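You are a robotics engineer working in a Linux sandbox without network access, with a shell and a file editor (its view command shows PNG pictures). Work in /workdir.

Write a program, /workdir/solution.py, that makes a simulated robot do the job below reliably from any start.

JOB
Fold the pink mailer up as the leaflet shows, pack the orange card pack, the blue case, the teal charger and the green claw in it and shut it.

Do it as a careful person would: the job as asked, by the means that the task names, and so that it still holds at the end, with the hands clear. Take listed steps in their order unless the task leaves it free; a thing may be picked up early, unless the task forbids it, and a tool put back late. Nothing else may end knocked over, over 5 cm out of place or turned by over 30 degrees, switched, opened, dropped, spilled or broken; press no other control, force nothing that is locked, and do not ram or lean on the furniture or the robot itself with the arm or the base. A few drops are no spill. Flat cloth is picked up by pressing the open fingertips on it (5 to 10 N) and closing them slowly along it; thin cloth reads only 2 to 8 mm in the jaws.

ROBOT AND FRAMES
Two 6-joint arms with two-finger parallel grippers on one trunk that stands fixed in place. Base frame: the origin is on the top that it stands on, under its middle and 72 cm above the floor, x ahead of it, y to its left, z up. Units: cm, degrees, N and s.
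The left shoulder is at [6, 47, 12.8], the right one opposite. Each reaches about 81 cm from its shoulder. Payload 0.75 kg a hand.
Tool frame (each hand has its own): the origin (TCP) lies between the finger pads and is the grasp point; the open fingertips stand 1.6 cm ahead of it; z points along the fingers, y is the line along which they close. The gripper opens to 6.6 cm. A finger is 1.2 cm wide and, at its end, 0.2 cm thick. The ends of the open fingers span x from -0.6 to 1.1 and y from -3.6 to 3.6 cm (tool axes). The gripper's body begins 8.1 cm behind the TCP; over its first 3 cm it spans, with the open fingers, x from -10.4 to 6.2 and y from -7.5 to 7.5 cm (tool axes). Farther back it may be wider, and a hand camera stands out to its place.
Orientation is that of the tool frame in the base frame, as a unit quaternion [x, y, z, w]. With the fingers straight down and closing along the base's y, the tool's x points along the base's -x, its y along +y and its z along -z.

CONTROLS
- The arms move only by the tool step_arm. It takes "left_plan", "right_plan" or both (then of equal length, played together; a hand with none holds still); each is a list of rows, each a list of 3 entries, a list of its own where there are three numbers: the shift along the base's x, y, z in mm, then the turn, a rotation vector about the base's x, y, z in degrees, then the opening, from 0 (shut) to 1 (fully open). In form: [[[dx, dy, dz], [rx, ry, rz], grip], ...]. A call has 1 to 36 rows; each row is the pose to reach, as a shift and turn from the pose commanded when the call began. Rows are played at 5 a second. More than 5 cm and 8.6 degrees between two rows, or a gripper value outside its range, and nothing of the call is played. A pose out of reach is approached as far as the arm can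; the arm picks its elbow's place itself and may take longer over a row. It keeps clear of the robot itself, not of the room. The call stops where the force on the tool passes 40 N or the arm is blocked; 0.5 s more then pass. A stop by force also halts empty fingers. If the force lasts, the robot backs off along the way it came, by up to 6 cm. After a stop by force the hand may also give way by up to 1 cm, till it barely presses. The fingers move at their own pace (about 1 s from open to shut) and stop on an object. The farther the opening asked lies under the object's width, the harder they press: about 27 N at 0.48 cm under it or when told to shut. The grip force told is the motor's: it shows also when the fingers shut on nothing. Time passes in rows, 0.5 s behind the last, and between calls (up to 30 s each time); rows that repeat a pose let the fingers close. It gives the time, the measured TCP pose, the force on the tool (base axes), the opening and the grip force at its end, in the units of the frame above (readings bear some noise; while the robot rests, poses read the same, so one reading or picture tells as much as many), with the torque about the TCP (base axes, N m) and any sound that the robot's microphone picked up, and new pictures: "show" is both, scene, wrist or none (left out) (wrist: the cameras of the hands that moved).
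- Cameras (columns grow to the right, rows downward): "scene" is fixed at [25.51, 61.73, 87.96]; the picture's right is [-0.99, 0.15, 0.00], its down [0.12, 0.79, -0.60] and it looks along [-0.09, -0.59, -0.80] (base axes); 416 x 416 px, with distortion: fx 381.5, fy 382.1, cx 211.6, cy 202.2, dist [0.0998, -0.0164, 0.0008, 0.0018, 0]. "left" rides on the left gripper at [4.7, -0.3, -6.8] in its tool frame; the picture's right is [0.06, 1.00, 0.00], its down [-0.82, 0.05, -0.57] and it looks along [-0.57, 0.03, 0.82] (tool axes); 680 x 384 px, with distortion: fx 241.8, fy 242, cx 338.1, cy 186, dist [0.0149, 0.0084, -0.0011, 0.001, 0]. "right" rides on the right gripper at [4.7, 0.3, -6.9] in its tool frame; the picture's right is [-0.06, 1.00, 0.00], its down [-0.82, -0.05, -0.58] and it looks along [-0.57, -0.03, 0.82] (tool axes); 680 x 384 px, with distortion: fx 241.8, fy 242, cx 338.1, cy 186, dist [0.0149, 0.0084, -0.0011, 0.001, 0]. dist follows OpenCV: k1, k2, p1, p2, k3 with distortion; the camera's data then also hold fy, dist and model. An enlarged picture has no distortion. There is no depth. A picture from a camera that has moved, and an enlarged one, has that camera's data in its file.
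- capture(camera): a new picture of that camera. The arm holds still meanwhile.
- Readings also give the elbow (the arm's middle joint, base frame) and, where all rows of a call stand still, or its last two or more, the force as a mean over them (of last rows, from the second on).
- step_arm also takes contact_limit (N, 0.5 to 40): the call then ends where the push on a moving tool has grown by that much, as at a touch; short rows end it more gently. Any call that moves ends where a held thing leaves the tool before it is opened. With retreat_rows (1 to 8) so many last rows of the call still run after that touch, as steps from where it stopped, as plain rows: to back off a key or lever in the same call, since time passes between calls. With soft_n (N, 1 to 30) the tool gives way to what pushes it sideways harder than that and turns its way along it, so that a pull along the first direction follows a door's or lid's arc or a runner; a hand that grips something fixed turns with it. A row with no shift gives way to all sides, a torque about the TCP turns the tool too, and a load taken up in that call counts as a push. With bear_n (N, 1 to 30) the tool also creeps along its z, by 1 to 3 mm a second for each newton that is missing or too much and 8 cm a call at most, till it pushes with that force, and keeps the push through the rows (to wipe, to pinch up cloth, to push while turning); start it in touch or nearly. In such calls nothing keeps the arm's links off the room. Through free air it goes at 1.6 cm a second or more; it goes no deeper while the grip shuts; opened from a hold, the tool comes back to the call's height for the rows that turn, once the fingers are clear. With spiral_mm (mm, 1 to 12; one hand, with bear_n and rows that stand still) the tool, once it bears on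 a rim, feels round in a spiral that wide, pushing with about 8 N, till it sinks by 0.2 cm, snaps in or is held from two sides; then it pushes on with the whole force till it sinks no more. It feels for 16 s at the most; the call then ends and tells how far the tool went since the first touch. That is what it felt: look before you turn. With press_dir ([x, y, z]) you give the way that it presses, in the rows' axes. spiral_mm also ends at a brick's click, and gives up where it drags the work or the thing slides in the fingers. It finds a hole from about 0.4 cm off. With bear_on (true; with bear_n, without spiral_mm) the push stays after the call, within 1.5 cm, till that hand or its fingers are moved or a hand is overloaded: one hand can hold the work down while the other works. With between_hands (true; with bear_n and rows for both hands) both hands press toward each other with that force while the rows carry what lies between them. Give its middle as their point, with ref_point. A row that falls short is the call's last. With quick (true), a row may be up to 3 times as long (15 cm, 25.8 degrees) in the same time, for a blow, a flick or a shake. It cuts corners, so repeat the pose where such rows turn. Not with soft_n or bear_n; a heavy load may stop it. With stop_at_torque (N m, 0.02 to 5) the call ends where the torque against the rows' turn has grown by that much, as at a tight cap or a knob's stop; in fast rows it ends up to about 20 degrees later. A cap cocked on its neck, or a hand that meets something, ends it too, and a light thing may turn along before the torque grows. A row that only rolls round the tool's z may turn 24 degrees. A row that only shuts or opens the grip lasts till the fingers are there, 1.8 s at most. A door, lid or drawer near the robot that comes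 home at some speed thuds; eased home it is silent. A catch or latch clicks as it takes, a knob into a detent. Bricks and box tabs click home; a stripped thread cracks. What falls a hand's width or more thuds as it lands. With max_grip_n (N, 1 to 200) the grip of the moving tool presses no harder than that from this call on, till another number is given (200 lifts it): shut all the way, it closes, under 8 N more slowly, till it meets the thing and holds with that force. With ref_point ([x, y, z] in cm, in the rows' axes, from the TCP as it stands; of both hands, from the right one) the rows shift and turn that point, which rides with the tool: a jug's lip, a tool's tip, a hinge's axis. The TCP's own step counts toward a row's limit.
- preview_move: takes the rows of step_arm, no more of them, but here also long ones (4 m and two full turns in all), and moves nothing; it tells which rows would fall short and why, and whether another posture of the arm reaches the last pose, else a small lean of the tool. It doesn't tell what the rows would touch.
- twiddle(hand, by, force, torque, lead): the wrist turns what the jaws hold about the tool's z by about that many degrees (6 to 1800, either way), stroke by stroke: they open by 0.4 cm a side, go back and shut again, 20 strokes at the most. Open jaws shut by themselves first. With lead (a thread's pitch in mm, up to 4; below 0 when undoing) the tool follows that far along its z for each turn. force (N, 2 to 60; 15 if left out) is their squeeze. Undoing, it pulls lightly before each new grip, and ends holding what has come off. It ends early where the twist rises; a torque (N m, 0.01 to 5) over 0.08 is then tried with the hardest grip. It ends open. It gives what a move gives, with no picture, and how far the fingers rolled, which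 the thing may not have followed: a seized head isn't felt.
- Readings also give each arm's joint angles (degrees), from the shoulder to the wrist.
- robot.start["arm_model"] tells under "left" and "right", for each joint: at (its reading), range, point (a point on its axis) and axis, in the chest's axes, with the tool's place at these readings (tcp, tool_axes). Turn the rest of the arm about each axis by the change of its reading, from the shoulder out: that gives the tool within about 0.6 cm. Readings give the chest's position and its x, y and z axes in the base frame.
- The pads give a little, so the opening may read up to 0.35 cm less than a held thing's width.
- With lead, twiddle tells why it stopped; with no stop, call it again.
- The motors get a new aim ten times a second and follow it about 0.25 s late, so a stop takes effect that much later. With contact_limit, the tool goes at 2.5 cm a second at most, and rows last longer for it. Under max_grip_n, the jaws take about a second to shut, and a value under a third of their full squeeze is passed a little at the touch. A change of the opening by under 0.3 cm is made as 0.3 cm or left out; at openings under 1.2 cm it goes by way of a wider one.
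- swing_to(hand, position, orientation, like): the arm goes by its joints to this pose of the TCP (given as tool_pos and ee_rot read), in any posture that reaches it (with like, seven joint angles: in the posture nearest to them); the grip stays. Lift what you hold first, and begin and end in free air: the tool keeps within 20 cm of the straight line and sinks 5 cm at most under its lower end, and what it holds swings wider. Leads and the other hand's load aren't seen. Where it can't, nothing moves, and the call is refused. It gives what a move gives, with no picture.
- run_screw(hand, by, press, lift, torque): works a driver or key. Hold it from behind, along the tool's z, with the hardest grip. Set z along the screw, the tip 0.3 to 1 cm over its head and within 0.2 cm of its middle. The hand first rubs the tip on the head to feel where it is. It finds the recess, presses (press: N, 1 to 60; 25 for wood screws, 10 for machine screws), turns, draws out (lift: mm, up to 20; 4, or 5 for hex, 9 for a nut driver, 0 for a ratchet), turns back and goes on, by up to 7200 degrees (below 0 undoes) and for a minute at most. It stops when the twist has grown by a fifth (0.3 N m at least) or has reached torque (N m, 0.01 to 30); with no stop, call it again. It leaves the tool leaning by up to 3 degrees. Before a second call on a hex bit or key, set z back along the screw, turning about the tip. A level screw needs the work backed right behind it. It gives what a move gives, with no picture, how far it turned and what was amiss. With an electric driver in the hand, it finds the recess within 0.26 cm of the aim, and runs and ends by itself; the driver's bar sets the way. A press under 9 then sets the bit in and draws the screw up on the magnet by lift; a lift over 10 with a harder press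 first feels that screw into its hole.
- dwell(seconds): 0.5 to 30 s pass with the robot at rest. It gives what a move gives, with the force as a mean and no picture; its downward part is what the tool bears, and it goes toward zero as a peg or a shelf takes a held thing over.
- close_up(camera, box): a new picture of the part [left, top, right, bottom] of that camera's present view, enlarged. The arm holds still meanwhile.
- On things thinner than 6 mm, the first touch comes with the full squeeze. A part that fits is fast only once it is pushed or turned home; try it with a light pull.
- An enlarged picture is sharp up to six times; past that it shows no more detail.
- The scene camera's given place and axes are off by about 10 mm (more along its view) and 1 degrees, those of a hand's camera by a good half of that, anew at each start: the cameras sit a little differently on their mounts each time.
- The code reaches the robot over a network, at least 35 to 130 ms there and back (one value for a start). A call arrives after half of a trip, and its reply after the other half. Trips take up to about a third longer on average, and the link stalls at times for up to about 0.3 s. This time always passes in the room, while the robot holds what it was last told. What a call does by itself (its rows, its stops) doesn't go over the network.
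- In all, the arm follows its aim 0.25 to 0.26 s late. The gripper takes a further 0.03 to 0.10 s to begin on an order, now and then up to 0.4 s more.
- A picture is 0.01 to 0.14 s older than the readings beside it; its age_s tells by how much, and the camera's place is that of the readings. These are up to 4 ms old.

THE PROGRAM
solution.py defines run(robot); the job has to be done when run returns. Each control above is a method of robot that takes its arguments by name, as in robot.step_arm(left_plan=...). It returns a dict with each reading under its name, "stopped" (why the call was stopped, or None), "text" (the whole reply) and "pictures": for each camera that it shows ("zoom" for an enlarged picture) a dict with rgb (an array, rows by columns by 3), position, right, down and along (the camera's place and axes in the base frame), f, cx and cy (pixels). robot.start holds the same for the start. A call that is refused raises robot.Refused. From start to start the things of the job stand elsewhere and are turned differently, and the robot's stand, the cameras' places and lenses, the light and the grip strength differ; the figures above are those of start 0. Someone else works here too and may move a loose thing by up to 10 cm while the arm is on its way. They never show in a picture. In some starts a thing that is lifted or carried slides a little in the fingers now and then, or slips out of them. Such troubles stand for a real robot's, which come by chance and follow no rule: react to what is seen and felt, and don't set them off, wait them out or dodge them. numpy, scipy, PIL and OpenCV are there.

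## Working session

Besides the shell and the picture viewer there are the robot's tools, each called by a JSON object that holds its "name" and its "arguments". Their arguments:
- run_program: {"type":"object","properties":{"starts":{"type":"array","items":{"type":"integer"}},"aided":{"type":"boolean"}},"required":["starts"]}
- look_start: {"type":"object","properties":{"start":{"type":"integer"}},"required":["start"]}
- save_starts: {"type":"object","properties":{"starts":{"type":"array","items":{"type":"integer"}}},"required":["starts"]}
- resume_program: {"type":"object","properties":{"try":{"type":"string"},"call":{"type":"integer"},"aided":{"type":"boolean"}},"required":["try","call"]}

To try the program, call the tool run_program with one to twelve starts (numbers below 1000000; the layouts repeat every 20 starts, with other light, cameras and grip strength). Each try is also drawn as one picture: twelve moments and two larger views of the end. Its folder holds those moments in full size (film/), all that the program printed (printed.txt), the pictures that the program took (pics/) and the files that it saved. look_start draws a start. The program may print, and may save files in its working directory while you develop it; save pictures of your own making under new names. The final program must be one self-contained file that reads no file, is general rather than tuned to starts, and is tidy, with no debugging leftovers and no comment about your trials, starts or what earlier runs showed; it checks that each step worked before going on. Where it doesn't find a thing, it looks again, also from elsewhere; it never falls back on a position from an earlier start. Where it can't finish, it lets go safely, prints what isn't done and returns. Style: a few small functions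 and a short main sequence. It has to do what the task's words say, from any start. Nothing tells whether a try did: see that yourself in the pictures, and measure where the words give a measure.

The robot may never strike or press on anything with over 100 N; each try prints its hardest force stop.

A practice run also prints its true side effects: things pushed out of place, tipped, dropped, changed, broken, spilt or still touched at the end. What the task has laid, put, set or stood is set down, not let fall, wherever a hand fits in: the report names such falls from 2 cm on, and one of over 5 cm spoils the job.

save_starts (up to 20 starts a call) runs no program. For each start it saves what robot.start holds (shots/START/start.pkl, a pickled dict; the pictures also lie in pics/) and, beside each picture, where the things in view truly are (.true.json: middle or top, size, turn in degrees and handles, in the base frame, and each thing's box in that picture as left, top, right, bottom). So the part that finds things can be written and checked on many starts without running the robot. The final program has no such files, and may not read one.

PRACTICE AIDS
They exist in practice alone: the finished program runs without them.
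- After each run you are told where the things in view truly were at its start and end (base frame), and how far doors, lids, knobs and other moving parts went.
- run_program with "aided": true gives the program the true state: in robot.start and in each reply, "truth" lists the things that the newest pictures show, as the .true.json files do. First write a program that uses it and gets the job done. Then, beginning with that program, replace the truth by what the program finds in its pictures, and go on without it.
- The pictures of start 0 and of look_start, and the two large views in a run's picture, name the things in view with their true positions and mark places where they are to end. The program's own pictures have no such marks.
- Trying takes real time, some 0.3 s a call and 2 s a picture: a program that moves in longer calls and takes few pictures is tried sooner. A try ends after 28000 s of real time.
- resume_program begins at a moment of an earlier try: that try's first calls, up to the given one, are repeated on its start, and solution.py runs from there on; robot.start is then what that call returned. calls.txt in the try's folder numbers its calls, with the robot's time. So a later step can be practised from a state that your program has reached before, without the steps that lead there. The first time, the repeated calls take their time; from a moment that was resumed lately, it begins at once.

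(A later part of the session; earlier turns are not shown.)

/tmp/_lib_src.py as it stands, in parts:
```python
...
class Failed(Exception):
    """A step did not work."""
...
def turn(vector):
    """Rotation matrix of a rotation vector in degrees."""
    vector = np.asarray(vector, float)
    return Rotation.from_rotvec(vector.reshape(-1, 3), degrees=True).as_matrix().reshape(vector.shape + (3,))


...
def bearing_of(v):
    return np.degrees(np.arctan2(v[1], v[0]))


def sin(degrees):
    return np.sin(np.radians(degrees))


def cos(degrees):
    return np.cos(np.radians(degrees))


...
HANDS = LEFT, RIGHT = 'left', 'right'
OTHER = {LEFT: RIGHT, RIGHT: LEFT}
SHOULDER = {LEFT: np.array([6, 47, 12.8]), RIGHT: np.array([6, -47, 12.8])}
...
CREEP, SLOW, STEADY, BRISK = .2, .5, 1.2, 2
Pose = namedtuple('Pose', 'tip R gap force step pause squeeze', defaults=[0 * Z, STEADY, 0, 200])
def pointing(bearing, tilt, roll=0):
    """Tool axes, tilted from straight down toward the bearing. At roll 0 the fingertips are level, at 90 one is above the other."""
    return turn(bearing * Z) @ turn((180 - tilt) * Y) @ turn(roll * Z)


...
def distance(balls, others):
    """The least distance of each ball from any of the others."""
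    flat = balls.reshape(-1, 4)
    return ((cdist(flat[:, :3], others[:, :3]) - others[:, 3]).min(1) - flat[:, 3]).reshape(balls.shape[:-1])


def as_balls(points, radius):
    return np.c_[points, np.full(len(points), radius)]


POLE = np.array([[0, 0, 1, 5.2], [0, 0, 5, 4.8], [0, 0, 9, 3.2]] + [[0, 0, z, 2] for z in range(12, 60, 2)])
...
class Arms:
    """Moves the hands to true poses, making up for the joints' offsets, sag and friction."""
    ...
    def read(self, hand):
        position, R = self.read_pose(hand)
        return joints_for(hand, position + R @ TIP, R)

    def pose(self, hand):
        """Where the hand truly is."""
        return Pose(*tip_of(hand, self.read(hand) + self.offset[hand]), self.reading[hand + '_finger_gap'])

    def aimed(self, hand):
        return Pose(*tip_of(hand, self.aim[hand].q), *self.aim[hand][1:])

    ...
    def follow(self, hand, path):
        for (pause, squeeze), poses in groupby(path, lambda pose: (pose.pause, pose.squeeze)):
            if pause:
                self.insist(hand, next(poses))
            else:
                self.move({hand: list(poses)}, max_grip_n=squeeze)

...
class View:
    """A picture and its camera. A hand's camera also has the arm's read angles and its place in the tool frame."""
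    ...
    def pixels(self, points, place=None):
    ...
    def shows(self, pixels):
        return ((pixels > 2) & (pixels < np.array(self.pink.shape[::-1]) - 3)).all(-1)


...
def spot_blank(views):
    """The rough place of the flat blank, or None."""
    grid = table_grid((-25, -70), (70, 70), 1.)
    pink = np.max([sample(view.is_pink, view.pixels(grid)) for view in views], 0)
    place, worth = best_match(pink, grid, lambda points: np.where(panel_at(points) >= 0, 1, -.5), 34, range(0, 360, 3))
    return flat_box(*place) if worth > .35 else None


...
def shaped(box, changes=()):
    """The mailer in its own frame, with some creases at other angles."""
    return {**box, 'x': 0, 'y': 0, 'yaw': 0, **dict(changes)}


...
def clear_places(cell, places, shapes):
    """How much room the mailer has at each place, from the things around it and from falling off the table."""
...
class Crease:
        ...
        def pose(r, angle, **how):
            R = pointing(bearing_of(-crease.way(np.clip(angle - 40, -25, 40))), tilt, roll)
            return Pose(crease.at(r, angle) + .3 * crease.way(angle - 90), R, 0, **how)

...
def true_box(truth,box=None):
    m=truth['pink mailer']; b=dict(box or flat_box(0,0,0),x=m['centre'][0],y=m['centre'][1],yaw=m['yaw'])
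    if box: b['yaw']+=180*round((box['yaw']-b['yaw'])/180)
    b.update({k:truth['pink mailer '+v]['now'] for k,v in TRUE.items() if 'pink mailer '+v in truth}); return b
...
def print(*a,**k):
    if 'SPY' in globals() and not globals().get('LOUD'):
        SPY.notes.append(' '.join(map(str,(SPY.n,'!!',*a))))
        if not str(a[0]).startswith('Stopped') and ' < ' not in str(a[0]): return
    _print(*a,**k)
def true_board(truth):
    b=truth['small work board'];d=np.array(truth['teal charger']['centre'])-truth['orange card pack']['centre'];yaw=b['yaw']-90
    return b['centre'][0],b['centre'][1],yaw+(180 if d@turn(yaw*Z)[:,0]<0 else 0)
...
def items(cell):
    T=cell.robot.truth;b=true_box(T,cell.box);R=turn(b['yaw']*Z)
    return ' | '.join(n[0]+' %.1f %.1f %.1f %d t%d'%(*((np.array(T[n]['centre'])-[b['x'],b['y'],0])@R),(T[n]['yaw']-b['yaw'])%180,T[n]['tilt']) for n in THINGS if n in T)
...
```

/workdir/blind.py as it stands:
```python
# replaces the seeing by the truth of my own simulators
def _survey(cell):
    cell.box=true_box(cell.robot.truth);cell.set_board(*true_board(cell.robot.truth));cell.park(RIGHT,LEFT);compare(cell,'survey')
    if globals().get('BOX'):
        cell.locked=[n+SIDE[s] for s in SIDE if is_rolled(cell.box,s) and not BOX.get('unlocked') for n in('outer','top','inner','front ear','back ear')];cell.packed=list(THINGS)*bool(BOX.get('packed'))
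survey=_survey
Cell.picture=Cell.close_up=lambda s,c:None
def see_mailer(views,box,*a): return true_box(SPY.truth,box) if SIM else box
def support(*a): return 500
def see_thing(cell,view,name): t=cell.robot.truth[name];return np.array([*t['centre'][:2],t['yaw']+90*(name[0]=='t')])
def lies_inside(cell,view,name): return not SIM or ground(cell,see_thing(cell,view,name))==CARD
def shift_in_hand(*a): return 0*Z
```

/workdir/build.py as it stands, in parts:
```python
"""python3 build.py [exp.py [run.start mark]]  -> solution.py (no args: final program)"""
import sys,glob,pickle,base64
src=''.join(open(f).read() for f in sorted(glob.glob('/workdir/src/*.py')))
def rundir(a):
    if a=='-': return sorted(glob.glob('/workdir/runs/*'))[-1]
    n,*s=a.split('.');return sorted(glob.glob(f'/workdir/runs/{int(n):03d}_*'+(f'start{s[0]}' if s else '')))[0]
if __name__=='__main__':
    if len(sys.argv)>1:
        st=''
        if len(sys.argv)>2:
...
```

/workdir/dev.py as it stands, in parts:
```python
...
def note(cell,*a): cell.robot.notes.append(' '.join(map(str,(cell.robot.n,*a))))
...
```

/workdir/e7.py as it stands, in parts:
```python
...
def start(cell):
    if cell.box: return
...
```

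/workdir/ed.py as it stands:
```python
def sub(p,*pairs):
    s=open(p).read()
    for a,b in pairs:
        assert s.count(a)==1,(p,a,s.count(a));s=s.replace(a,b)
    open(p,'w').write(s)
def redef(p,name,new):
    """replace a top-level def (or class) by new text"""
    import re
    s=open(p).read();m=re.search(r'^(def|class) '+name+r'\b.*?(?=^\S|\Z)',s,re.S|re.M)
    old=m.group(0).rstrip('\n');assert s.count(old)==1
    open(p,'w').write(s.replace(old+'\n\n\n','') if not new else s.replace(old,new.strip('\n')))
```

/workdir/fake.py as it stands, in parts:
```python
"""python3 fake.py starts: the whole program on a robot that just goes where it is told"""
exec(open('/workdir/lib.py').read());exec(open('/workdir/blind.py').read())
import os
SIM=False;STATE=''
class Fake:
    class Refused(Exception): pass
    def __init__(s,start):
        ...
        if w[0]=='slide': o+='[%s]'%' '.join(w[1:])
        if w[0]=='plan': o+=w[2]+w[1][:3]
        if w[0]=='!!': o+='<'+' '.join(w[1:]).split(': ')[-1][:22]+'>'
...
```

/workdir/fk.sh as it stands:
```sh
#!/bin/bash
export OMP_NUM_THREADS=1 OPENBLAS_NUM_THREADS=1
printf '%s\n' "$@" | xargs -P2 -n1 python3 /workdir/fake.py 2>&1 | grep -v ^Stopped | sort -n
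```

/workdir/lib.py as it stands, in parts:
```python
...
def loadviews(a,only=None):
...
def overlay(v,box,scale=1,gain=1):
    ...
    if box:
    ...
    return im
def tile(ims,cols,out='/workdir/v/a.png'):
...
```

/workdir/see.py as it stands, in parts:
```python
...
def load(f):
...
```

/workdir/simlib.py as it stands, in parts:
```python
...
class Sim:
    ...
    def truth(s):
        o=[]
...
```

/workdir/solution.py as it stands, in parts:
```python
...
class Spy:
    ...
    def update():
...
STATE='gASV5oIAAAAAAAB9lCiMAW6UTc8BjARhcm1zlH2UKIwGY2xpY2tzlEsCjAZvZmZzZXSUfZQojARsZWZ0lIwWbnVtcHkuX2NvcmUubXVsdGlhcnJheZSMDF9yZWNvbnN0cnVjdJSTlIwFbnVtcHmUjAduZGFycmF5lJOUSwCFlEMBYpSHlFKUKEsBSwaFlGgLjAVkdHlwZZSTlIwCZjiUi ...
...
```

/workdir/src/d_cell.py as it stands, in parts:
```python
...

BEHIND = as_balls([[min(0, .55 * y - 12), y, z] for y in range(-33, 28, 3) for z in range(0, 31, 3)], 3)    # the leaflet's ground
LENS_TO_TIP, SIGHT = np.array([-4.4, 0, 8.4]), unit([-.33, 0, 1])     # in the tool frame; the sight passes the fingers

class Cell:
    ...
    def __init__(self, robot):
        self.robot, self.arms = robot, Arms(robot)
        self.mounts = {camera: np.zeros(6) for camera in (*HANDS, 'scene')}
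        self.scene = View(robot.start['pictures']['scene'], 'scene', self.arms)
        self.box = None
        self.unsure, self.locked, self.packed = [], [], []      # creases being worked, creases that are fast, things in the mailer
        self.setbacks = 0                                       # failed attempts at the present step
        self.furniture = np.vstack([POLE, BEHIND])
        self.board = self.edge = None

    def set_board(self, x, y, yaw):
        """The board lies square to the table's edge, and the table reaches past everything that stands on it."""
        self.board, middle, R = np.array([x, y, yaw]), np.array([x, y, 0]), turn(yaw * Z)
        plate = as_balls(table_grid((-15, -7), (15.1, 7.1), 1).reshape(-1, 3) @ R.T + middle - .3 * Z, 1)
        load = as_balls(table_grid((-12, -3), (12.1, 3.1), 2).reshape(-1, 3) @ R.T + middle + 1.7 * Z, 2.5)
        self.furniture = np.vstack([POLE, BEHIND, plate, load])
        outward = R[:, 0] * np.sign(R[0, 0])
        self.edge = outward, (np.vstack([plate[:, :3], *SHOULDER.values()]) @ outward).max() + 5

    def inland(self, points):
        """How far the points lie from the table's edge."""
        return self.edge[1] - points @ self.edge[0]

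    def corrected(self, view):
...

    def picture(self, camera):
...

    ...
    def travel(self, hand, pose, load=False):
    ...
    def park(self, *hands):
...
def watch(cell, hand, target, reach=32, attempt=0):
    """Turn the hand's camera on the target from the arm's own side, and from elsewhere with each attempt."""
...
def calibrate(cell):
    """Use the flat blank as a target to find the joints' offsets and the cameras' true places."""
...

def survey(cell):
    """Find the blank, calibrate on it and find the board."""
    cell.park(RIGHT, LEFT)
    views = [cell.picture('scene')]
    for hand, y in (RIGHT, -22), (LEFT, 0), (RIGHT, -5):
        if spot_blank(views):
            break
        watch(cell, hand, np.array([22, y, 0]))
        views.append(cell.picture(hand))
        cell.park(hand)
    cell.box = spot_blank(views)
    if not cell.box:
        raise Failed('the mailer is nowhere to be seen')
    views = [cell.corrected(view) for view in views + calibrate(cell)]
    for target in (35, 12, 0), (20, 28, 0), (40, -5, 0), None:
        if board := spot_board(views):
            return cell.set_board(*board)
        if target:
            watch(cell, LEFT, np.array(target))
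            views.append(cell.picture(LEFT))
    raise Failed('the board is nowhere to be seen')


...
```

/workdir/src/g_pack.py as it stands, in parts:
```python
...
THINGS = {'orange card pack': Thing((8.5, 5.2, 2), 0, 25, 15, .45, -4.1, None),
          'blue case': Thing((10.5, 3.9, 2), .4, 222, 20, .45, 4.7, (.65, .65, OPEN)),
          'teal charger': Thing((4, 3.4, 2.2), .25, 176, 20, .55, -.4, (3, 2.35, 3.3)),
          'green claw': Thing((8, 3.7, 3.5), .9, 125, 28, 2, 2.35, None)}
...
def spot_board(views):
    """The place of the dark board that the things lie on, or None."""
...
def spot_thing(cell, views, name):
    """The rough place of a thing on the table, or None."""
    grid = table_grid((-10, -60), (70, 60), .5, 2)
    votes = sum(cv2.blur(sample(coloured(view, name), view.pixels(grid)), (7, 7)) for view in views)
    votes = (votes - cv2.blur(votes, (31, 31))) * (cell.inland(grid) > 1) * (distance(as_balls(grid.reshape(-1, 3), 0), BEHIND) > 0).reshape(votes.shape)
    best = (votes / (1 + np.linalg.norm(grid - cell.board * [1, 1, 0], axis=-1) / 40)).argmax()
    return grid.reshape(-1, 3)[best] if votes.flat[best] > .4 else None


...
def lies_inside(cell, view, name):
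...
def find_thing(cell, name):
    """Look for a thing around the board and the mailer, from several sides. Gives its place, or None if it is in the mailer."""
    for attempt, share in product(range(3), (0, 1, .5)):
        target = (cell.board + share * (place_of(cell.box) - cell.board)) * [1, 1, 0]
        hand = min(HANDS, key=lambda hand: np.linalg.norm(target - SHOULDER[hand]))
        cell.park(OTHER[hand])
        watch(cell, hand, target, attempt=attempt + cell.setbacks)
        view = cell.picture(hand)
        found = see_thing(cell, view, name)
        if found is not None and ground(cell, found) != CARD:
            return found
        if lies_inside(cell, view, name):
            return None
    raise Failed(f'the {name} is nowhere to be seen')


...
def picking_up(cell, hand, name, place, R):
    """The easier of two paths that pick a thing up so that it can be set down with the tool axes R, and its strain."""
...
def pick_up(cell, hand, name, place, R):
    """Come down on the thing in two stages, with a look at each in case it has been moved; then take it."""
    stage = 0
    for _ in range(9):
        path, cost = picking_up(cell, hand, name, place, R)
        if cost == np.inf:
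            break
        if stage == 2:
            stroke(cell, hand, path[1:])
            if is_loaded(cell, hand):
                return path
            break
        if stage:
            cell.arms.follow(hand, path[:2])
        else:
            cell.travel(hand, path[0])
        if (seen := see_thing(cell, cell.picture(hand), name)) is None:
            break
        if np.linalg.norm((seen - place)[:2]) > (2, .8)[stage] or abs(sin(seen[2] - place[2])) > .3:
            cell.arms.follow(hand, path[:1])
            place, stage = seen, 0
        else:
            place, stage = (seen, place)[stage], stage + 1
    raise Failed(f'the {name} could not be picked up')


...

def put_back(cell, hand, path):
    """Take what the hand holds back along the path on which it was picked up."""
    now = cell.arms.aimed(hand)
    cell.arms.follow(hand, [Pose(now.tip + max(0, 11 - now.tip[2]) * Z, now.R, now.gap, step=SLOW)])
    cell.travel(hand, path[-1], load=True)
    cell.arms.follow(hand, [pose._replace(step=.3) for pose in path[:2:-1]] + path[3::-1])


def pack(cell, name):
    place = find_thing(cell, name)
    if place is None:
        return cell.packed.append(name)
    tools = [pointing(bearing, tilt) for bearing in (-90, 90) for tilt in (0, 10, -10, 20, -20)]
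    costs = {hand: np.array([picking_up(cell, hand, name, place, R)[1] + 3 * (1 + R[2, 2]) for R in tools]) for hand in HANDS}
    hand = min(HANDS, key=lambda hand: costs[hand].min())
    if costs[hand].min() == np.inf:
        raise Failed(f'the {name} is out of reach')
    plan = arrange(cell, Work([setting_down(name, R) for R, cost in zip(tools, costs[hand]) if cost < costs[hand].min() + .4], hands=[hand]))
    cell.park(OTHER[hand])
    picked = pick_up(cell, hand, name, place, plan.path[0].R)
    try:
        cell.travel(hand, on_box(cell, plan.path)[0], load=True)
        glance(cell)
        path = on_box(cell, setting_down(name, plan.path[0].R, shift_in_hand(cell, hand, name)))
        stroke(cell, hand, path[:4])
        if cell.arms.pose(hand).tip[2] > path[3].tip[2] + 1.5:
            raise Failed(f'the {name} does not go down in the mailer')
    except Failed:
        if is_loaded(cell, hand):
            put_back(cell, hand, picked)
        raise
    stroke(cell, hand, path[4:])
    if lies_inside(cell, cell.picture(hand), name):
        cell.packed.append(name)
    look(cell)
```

View /workdir/v/a.png

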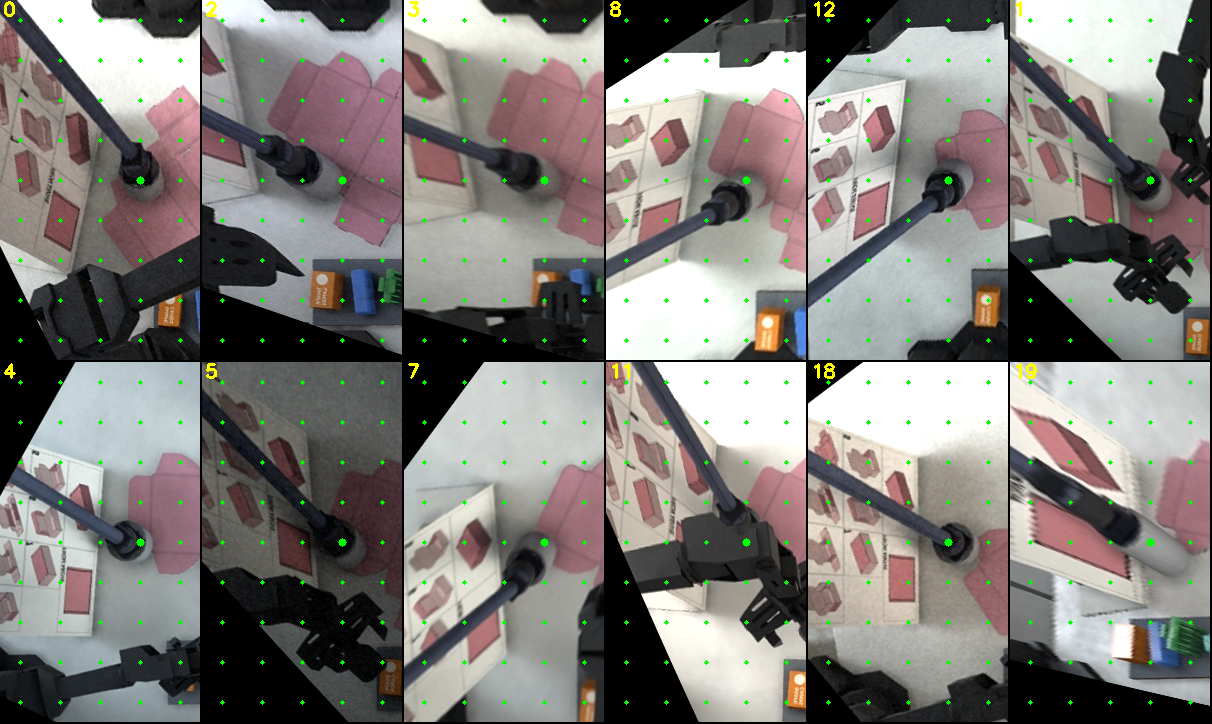

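```bash
cd /workdir; python3 - <<'E'
exec(open('lib.py').read())
V=loadviews('22.19')
print([(v.e['n'],v.camera) for v in V])
T={t['name']:t for c in('scene','left','right') for t in json.load(open(f'/workdir/shots/19/pics/000_{c}.true.json'))['things']}
print([n for n in T if 'mailer' not in n]); print([t for n,t in V[-1].truth.items() if 'leaf' in n])
tile([overlay(v,None,.42,1.3) for v in V if v.camera in HANDS][:18],4)
E
```

```text
[(5, 'scene'), (6, 'scene'), (9, 'left'), (12, 'left'), (15, 'left'), (18, 'left'), (21, 'left'), (24, 'left'), (27, 'left'), (30, 'left'), (33, 'left'), (37, 'right'), (40, 'right'), (43, 'right'), (46, 'right'), (49, 'right'), (52, 'right'), (55, 'right'), (58, 'right'), (61, 'right'), (69, 'scene'), (72, 'left'), (73, 'right'), (85, 'scene'), (88, 'left'), (89, 'right'), (98, 'scene'), (101, 'left'), (102, 'right'), (122, 'scene'), (125, 'left'), (126, 'right'), (135, 'scene'), (138, 'left'), (139, 'right'), (151, 'scene'), (154, 'left'), (155, 'right'), (175, 'scene'), (178, 'left'), (179, 'right'), (188, 'scene'), (191, 'left'), (192, 'right'), (204, 'scene'), (207, 'left'), (208, 'right'), (215, 'scene'), (218, 'left'), (219, 'right'), (239, 'scene'), (242, 'left'), (243, 'right')]
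['orange card pack', 'blue case', 'teal charger', 'green claw', 'small work board', 'tote bag']
[]
```

View /workdir/v/a.png

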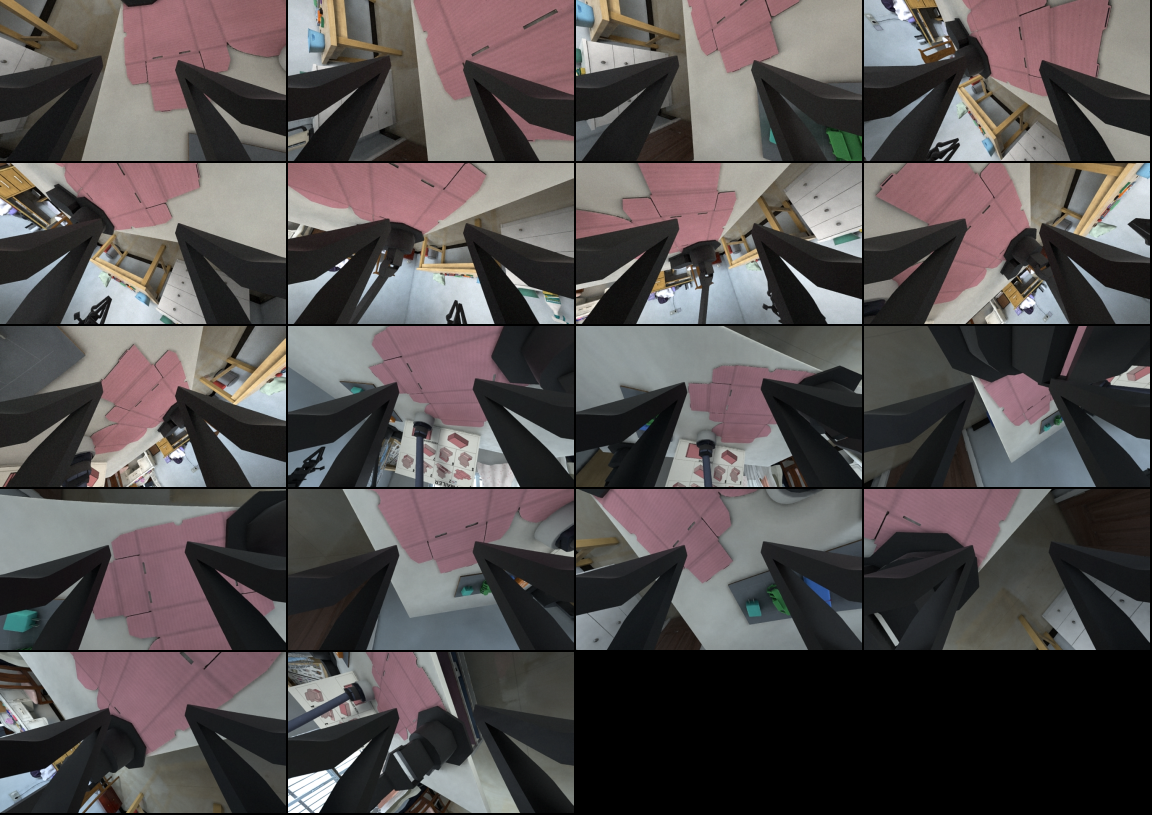

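```bash
cd /workdir; python3 - <<'E'
from ed import *
sub('src/d_cell.py',
("BEHIND = as_balls([[min(0, .55 * y - 12), y, z] for y in range(-33, 28, 3) for z in range(0, 31, 3)], 3)    # the leaflet's ground\n",""),
("""        self.furniture = np.vstack([POLE, BEHIND])
        self.board = self.edge = None
""","""        self.furniture = POLE
        self.board = self.table = None
"""),
("""        \"\"\"The board lies square to the table's edge, and the table reaches past everything that stands on it.\"\"\"
        self.board, middle, R = np.array([x, y, yaw]), np.array([x, y, 0]), turn(yaw * Z)
""","""        \"\"\"The board lies square to the table, which reaches past everything on it. The leaflet leans behind the pole.\"\"\"
        self.board = np.array([x, y, (yaw + 90) % 180 - 90])
        middle, R = np.array([x, y, 0]), turn(self.board[2] * Z)
"""),
("""        self.furniture = np.vstack([POLE, BEHIND, plate, load])
        outward = R[:, 0] * np.sign(R[0, 0])
        self.edge = outward, (np.vstack([plate[:, :3], *SHOULDER.values()]) @ outward).max() + 5
""","""        leaflet = as_balls([R @ [-10 - .3 * z, y, z] for y in np.arange(middle @ R[:, 1] - 13, -28, -3) for z in range(0, 34, 3)], 3)
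        self.furniture = np.vstack([POLE, leaflet, plate, load])
        standing = np.vstack([plate[:, :3], *SHOULDER.values()]) @ R[:, :2]
        self.table = R[:, :2], standing.min(0) - 12, standing.max(0) + 5
"""),
("""        \"\"\"How far the points lie from the table's edge.\"\"\"
        return self.edge[1] - points @ self.edge[0]
""","""        \"\"\"How far the points lie from the table's edges.\"\"\"
        axes, low, high = self.table
        return np.minimum(points @ axes - low, high - points @ axes).min(-1)
"""))
redef('src/d_cell.py','survey','''
def survey(cell):
    """Find the blank and the board, then calibrate."""
    cell.park(RIGHT, LEFT)
    views = [cell.picture(camera) for camera in ('scene', *HANDS)]
    for hand, x, y in (LEFT, 35, 15), (RIGHT, 25, -20), (LEFT, 25, 28), (RIGHT, 28, 0):
        if not (spot_blank(views) and spot_board(views)):
            watch(cell, hand, np.array([x, y, 0]))
            views.append(cell.picture(hand))
            cell.park(hand)
    cell.box, board = spot_blank(views), spot_board(views)
    if not (cell.box and board):
        raise Failed('the mailer or the board is nowhere to be seen')
    cell.set_board(*board)
    views += calibrate(cell)
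    cell.set_board(*spot_board([cell.corrected(view) for view in views]) or board)
''')
sub('src/g_pack.py',
("    votes = (votes - cv2.blur(votes, (31, 31))) * (cell.inland(grid) > 1) * (distance(as_balls(grid.reshape(-1, 3), 0), BEHIND) > 0).reshape(votes.shape)\n",
 "    votes = (votes - cv2.blur(votes, (31, 31))) * (cell.inland(grid) > -2)\n"))
E
cat > t11.py <<'E'
exec(open('lib.py').read())
A=Arms.__new__(Arms)
for d in sorted(glob.glob('shots/*'),key=lambda d:int(d[6:])):
    S=pickle.load(open(d+'/start.pkl','rb'));A.reading=S
    T={t['name']:t for c in('scene','left','right') for t in json.load(open(f'{d}/pics/000_{c}.true.json'))['things']}
    o=d[6:]
    for cams in (['scene'],['scene',*HANDS]):
        V=[View(S['pictures'][c],c,A) for c in cams]
        b=spot_board(V);m=spot_blank(V);t=true_box(T)
        o+=' | board '+('None' if b is None else '%.1f %.1f %.0f'%(*(np.array(b)-true_board(T))[:2],(b[2]-true_board(T)[2]+90)%180-90))+' blank '+('None' if m is None else '%.0f %.0f %.0f'%(m['x']-t['x'],m['y']-t['y'],(m['yaw']-t['yaw']+180)%360-180))
    print(o)
E
python3 t11.py
```

```text
0 | board 1.5 2.5 -4 blank 1 1 1 | board 1.0 2.0 -6 blank 1 1 1
1 | board 2.0 1.5 -1 blank 2 2 -1 | board 2.0 1.0 -1 blank 2 2 -1
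2 | board -5.0 0.5 2 blank -4 -0 0 | board -5.0 0.5 2 blank -4 -0 0
3 | board 0.0 0.0 -2 blank -0 -0 -2 | board 0.0 0.0 -2 blank -0 -0 -2
4 | board -1.5 1.0 -1 blank -1 2 0 | board -1.0 0.5 -1 blank -1 2 0
5 | board 1.8 -0.1 -1 blank 1 0 -1 | board 1.3 0.4 -1 blank 1 0 -1
6 | board -0.5 -0.5 1 blank -1 0 -1 | board 1.0 0.0 -5 blank 0 -1 -1
7 | board -0.6 2.4 2 blank 0 3 1 | board -1.6 1.4 2 blank 2 1 -2
8 | board 0.0 2.5 2 blank 0 2 0 | board 0.0 2.5 2 blank 0 2 0
9 | board 0.0 1.5 1 blank -0 2 2 | board 1.0 0.5 1 blank 1 2 2
10 | board 0.0 0.0 2 blank 0 0 1 | board 0.0 0.0 2 blank 0 0 1
11 | board 0.6 0.6 1 blank 1 -1 1 | board 0.6 0.6 1 blank 2 -1 1
12 | board 2.0 -2.1 -2 blank 1 -1 -1 | board 2.0 -2.1 -2 blank 1 -0 -1
13 | board 0.5 0.5 -1 blank 0 -1 1 | board -0.5 0.5 3 blank 1 -1 -2
14 | board 1.0 0.5 1 blank 1 1 -1 | board 0.5 0.5 1 blank 1 1 -1
15 | board 2.0 -4.0 0 blank 2 -2 1 | board 2.0 -4.0 0 blank 2 -2 1
16 | board 1.0 -0.5 -1 blank 1 0 -1 | board 0.5 0.0 -1 blank 1 0 -1
17 | board -0.9 3.1 0 blank -1 2 -1 | board 0.1 1.6 0 blank 0 2 -1
18 | board 3.0 -0.6 1 blank 3 -1 1 | board 2.5 -0.1 -1 blank 3 -1 1
19 | board 7.0 -3.4 0 blank 5 1 1 | board 7.0 -3.4 0 blank 5 1 1
```

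```bash
cd /workdir; grep -n "def survey" -A18 src/d_cell.py | head -24; python3 - <<'E'
from ed import *
sub('src/d_cell.py',("    views = [cell.picture(camera) for camera in ('scene', *HANDS)]\n","    views = [cell.picture('scene')]\n"))
redef('src/g_pack.py','put_back','''
def put_down(cell, hand, path):
    """Set down what the hand holds by going backward along a path that would pick it up."""
    now = cell.arms.aimed(hand)
    cell.arms.follow(hand, [Pose(now.tip + max(0, 10 - now.tip[2]) * Z, now.R, now.gap, step=SLOW)])
    cell.travel(hand, path[-1], load=True)
    cell.arms.follow(hand, [pose._replace(step=.3) for pose in path[:2:-1]] + path[3:4] * 3 + path[1::-1])


def bring_nearer(cell, name, place, view):
    """With a leaning hand, take a thing that an upright one cannot reach to a free part of the board."""
    def cost(hand, tilt, where):
        return picking_up(cell, hand, name, where, pointing(90, tilt))[1] + abs(tilt) / 100

    others = [spot for other in THINGS if other != name and (spot := spot_thing(cell, [view], other)) is not None]
    goals = [cell.board + turn(cell.board[2] * Z) @ [x, 0, yaw] for x in range(-12, 13, 3) for yaw in (60, 90, 120)]
    options = [(cost(hand, tilt, place) + cost(hand, tilt, goal) + min(cost(next_hand, 0, goal) for next_hand in HANDS), hand, tilt, goal)
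               for goal in goals if all(np.linalg.norm((goal - spot)[:2]) > 8 for spot in others)
               for hand, tilt in product(HANDS, range(-56, 57, 8))]
    total, hand, tilt, goal = min(options, key=lambda option: option[0], default=[np.inf] * 4)
    if total == np.inf:
        raise Failed(f'the {name} is out of reach')
    pick_up(cell, hand, name, place, pointing(90, tilt))
    put_down(cell, hand, picking_up(cell, hand, name, goal, pointing(90, tilt))[0])
''')
sub('src/g_pack.py',
("""Gives its place, or None if it is in the mailer.\"\"\"""","""Gives its place (None in the mailer) and the view.\"\"\""""),
("            return found\n        if lies_inside(cell, view, name):\n            return None\n","            return found, view\n        if lies_inside(cell, view, name):\n            return None, view\n"),
("    place = find_thing(cell, name)\n","    place, view = find_thing(cell, name)\n"),
("for tilt in (0, 10, -10, 20, -20)]","for tilt in (0, 8, -8, 16, -16)]"),
("""    if costs[hand].min() == np.inf:
        raise Failed(f'the {name} is out of reach')
""","""    if costs[hand].min() > 2 + cell.setbacks:
        return bring_nearer(cell, name, place, view)
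"""),
("    cell.park(OTHER[hand])\n    picked =","    picked ="),
("    stage = 0\n    for _ in range(9):","    cell.park(OTHER[hand])\n    stage = 0\n    for _ in range(9):"),
("            put_back(cell, hand, picked)","            put_down(cell, hand, picked)"))
s=open('dev.py').read()
s=s.replace("EVERY=0\n","""@wrap
def best_drag(old,cell,goal):
    way,holds=old(cell,goal);note(cell,'  way',len(way),'%.1f'%clear_places(cell,way,[shaped(cell.box)])[1:].min(),*[h[0] for h in holds]);return way,holds
@wrap
def put_down(old,cell,hand,path):
    note(cell,'  put',hand[0],'%.0f %.0f tilt%.0f'%(*path[3].tip[:2],np.degrees(np.arccos(-path[3].R[2,2]))));old(cell,hand,path)
    if globals().get('FAKE'): FAKE(cell,path)
EVERY=0
""")
open('dev.py','w').write(s)
sub('fake.py',("SIM=False;STATE=''","""SIM=False;STATE=''
def FAKE(cell,path):
    n=[n for n in THINGS if n not in cell.packed][0];cell.robot.truth[n].update(centre=list(path[3].tip),yaw=bearing_of(path[3].R[:,1])+90*(n[0]!='t'))"""),
("        if w[0]=='plan':","        if w[0]=='way' and float(w[2])<.5: o+='~'+w[2]\n        if w[0]=='put': o+='{%s}'%' '.join(w[1:])\n        if w[0]=='plan':"))
open('blind.py','a').write("def spot_thing(cell,views,name): return None if name in cell.packed else np.array(cell.robot.truth[name]['centre'])\n")
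E
timeout 570 ./fk.sh 0 1 2 4 5 7 8 10 12 14 16 18 19
```

```text
120:def survey(cell):
121-    """Find the blank and the board, then calibrate."""
122-    cell.park(RIGHT, LEFT)
123-    views = [cell.picture(camera) for camera in ('scene', *HANDS)]
124-    for hand, x, y in (LEFT, 35, 15), (RIGHT, 25, -20), (LEFT, 25, 28), (RIGHT, 28, 0):
125-        if not (spot_blank(views) and spot_board(views)):
126-            watch(cell, hand, np.array([x, y, 0]))
127-            views.append(cell.picture(hand))
128-            cell.park(hand)
129-    cell.box, board = spot_blank(views), spot_board(views)
130-    if not (cell.box and board):
131-        raise Failed('the mailer or the board is nowhere to be seen')
132-    cell.set_board(*board)
133-    views += calibrate(cell)
134-    cell.set_board(*spot_board([cell.corrected(view) for view in views]) or board)
135-
136-
137-def outline_points(box, margin):
138-    points = box_balls(box)[:, :3]
0 (19 -2 53) fr:[24 -8 43]~-2.0r0.0 fr:r0.2 be+:l0.0 be+:l0.3 be-:r0.0 be-:r0.3 ba:[26 -8 -37]l0.0 fe+:r0.0 fe-:[30 -12 -77]l0.0 laso:l0.4[30 -8 -257]r0.1 laso:[30 -8 -277]l0.0[14 -10 -297]l0.2 ocpr:[16 4 -277]l0.0 bcl:l0.0 tce:l0.0 gcr:l0.0 w+:[20 -12 -297]l0.3 w-:[20 8 -237]r0.4 tu:[26 6 -237]l0.2 li:l0.0 | 381 calls 1135 s, cpu 38
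1 (22 -15 46) fr:[22 -18 46]r0.1 fr:r0.2 be+:l0.0 be+:[18 -22 16]l0.1 be-:[16 -18 -104]l0.0 be-:[14 -14 -104]l0.0 ba:[30 -4 -234]r1.0 fe-:[26 -12 -234]r0.0 fe+:<no place on the table >[13 -11 -154]r0.4 laso:[24 -22 -284]l0.0[30 -12 -244]l1.3 laso:[24 -4 -244]r0.0r0.3 ocpr:[22 2 -234]l0.0 bcl:l0.0 tce:{r 39 14 tilt48}l0.0 gcr:{r 41 12 tilt40}l0.0 w+:[20 -8 -304]l0.3 w-:[16 -2 -484][14 -4 -486][18 -6 -480]<no free way for the ri>[21 9 -600]<no free way for the ri>[19 -5 -480]<no free way for the ri>[20 9 -600]<no free way for the ri>[20 10 -600][20 8 -598]r1.1 tu:[24 2 -598]l0.2 li:[24 4 -588]l0.0 | 497 calls 1431 s, cpu 66
2 (19 -8 117) fr:[22 -8 147]~-1.9l0.0 fr:l0.2 be-:r0.0 be-:r0.0 be+:[22 -6 167]r0.1 be+:[22 6 197]r0.0 ba:[20 -4 227]r0.0 fe-:l0.1 fe+:[24 -14 117]l0.0 laso:[18 -14 237]l0.0l0.6 laso:[24 -6 287]<no free way for the ri>[23 -1 287]<no free way for the ri>[27 -21 87]<no free way for the ri>[20 -9 297]<no free way for the ri>[26 -22 87]<no free way for the ri>[24 2 217]r0.1[18 -6 67]~-1.3l1.2 ocpr:[18 2 107]l0.0{l 2 28 tilt16}<no free way for the le>l0.2 bcl:l0.0 tce:l0.0 gcr:l0.0 w+:[16 -12 57]l0.3 w-:[16 -4 -123][20 -4 -118]l0.6 tu:[24 -2 -248]l0.2 li:l0.2 | 478 calls 1407 s, cpu 55
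4 (17 -26 48) fr:[18 -22 78]r0.2 fr:r0.5 be+:l0.2 be+:l0.1 be-:[26 -10 128]r0.0 be-:r0.0 ba:[12 -16 248]r0.9 fe-:[20 -10 138]~-0.1r0.0 fe+:[26 -14 118]l0.0 laso:l0.3[24 -14 108]l1.3 laso:[22 -4 128]r0.0r0.6 ocpr:[20 0 128]l0.0 bcl:l0.0 tce:[20 -14 128]r0.0 gcr:<no place on the table ><no place on the table ><no place on the table ><no place on the table ><no place on the table ><no place on the table ><no place on the table ><pack the green claw, s> | 368 calls 1045 s, cpu 38
5 (18 -19 64) fr:[18 -22 74]r0.2 fr:[20 -24 74]r0.2 be+:l0.1 be+:l0.2 be-:[14 -24 4]r0.0 be-:r0.0 ba:[26 -10 124]~0.2r1.4 fe-:r0.0 fe+:l0.1 laso:[30 -16 124]l0.2[26 -14 114]l1.5 laso:[20 -6 114]r0.0r0.3 ocpr:[18 0 124]l0.0 bcl:l0.0 tce:[20 -14 124]r0.0 gcr:<no place on the table ><no place on the table ><no place on the table ><no place on the table ><no place on the table ><no place on the table ><no place on the table ><pack the green claw, s> | 369 calls 1067 s, cpu 46
7 (24 -21 74) fr:[22 -20 74]r0.2 fr:r0.2 be+:l0.0 be+:l0.0 be-:[20 -22 14]r0.0 be-:r0.0 ba:[18 -14 -106]~-0.0r0.5 fe-:[10 -12 -136]l0.0 fe+:[30 -14 -236]l0.0 laso:l0.2[30 -12 -246]l1.1 laso:[24 -8 -246]r0.0r0.3 ocpr:[20 2 -246]l0.0 bcl:l0.0 tce:{r 39 13 tilt40}l0.0 gcr:{r 41 11 tilt40}l0.0 w+:[16 -10 -306]l0.3 w-:[14 6 -226]r0.4 tu:[22 0 -236]l0.3 li:l0.1 | 410 calls 1264 s, cpu 52
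8 (23 -2 111) fr:[26 -2 131]~-1.3l0.0 fr:l0.2 be-:r0.0 be-:r0.0 be+:[28 -14 121]l0.0 be+:l0.2 ba:[26 -8 221]r0.0 fe-:[22 -4 221]l0.0 fe+:[26 -4 311]r0.0 laso:[20 -6 311]r0.0r0.6 laso:[24 -6 311]l0.0[30 0 451]~0.0r0.3 ocpr:[20 4 451]l0.0 bcl:l0.0 tce:l0.0 gcr:l0.0 w+:[16 -8 411]l0.3 w-:[16 6 491]r0.3 tu:[24 -2 471]l0.2 li:l0.1 | 397 calls 1215 s, cpu 46
10 (20 -2 107) fr:[24 -4 137]~-2.0l0.0 fr:l0.2 be-:r0.0 be-:r0.0 be+:[30 -4 77]l0.0 be+:l0.0 ba:[26 -8 -43]l0.0 fe+:r0.0 fe-:[26 -16 -83]l0.0 laso:l0.3[32 -4 87]r0.1 laso:[30 -4 87]l0.0[24 -2 67]l0.3 ocpr:[18 4 77]l0.0{l 8 32 tilt16}<no free way for the le>l0.3{l 8 32 tilt16}<no free way for the le>l0.1{l 8 32 tilt16}<no free way for the le>l0.6{l 8 32 tilt16}<no free way for the le>l0.7{l 8 32 tilt16}<no free way for the le>l0.6{l 8 32 tilt16}<no free way for the le>l1.2{l 8 32 tilt16}<no free way for the le><pack the orange card p> | 378 calls 1079 s, cpu 44
12 (28 -4 85) fr:[26 -6 55]r0.0 fr:r0.2 be+:l0.0 be+:[28 -14 55]l0.0 be-:[24 -12 35]r0.0 be-:[28 -14 25]r0.0 ba:[28 -8 -45]l0.0 fe+:r0.0 fe-:[30 -14 -75]l0.0 laso:l0.4[32 -4 85]r0.1 laso:l0.0[24 -2 65]l0.3 ocpr:[18 4 85]l0.0{l 8 32 tilt16}<no free way for the le>l0.2{l 8 32 tilt8}<no free way for the le>l0.1{l 8 32 tilt16}<no free way for the le>l0.6{l 8 32 tilt16}<no free way for the le>l0.7{l 8 32 tilt16}<no free way for the le>l0.6{l 8 32 tilt16}<no free way for the le>l1.2{l 8 32 tilt16}<no free way for the le><pack the orange card p> | 386 calls 1099 s, cpu 49
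14 (14 -19 49) fr:[18 -22 79]~-1.1r0.2 fr:r0.5 be+:l0.2 be+:l0.0 be-:[24 -10 129]r0.0 be-:r0.0 ba:r1.6 fe-:r0.0 fe+:l0.2 laso:[30 -16 129]l0.0[24 -14 109]l1.4 laso:[20 -4 119]r0.0r0.3 ocpr:[18 0 119]l0.0 bcl:l0.0 tce:[20 -14 119]r0.0 gcr:<no place on the table ><no place on the table ><no place on the table ><no place on the table ><no place on the table ><no place on the table ><no place on the table ><pack the green claw, s> | 349 calls 959 s, cpu 37
16 (15 -21 37) fr:[18 -22 77]r0.2 fr:r0.5 be+:l0.1 be+:l0.0 be-:[26 -10 127]r0.0 be-:r0.0 ba:r1.4 fe+:l0.1 fe-:r0.2 laso:[28 -14 127]l0.1[28 -14 117]l1.4 laso:[20 -6 117]r0.0r0.3 ocpr:[18 0 117]l0.0 bcl:l0.0 tce:[20 -14 117]r0.0 gcr:<no place on the table ><no place on the table ><no place on the table ><no place on the table ><no place on the table ><no place on the table ><no place on the table ><pack the green claw, s> | 347 calls 950 s, cpu 34
18 (24 -20 20) fr:r0.3 fr:r0.3 be-:r0.1 be-:r0.0 be+:[24 -22 50]l0.0 be+:l0.4 ba:[12 -10 -110]~-0.1[12 -10 -105]r0.0 fe-:[10 -12 -135]l0.0 fe+:[30 -14 -235]l0.0 laso:[20 -12 -235]r0.0[26 -14 -255]r0.7 laso:[24 -20 -275]l0.0[12 -8 -295]l0.3 ocpr:[18 2 -245]l0.0 bcl:l0.0 tce:{r 37 15 tilt48}l0.0 gcr:l0.0 w+:[24 -10 -295]l0.3 w-:[18 8 -235]r0.5 tu:[28 -8 -305]r0.2 li:r0.0 | 412 calls 1252 s, cpu 44
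19 (13 -28 59) fr:[12 -24 89]r0.4 fr:[16 -26 89]r0.2 be+:l0.4 be+:[20 -10 149]r0.1<no free way for the ri>r0.3<no free way for the ri>r0.7 be-:r0.1 be-:r0.0 ba:[40 -4 229]r0.7 fe+:r0.2 fe-:[20 -12 139]r0.0 laso:[16 -12 169]r0.1[34 -12 229]l0.4 laso:[12 -12 199]r0.2[18 -8 319][18 -6 320]<no free way for the ri>[19 -7 320]<no free way for the ri>[19 -7 320]<no free way for the ri>[18 -7 320]<no free way for the ri>[16 -12 210]r2.3 ocpr:[12 -12 220]l0.1 bcl:[18 -8 150]<no free way for the ri>[17 -9 160]<no free way for the ri>[17 -9 160]<no free way for the ri>[16 -9 160]<no free way for the ri>[18 -8 150]<no free way for the ri>[16 -6 150]<no free way for the ri>[17 -8 150]<no free way for the ri><pack the blue case, pa> | 436 calls 1226 s, cpu 62
```

```bash
cd /workdir; python3 - <<'E'
exec(open('lib.py').read())
S=pickle.load(open('shots/2/start.pkl','rb'));v=View(S['pictures']['scene'],'scene',None)
px=np.array([(647,147),(735,172),(662,27),(778,38)])-[418,0]
def pts(x):
    c,R=np.array([x[0],x[1],0]),turn(x[2]*Z);up=R@[-sin(x[5]),0,cos(x[5])]*x[4];w=R[:,1]*x[3]/2
    return np.array([c-w,c+w,c-w+up,c+w+up])
r=least_squares(lambda x:(v.pixels(pts(x))-px).ravel(),[-20,-15,0,45,45,15]);print(r.x,r.fun)
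V=loadviews('22.5')
ims=[]
for v in V:
    p=v.pixels(np.array([[0,10,15.]]))
    if v.camera in HANDS and v.shows(p)[0]: ims.append(overlay(v,None,.55,1.6));print(v.e['n'],end=' ')
tile(ims[:9],3)
E
```

```text
[-21.03  -8.58  10.2   29.06  33.87  16.87] [-2.31  0.01  4.17  0.71  2.42 -2.71 -3.95  1.77]
30 38 44 62 72 83 100 111 136 152 176 189 205 229 242 256 268 269 283 296 309 333 336 337 
```

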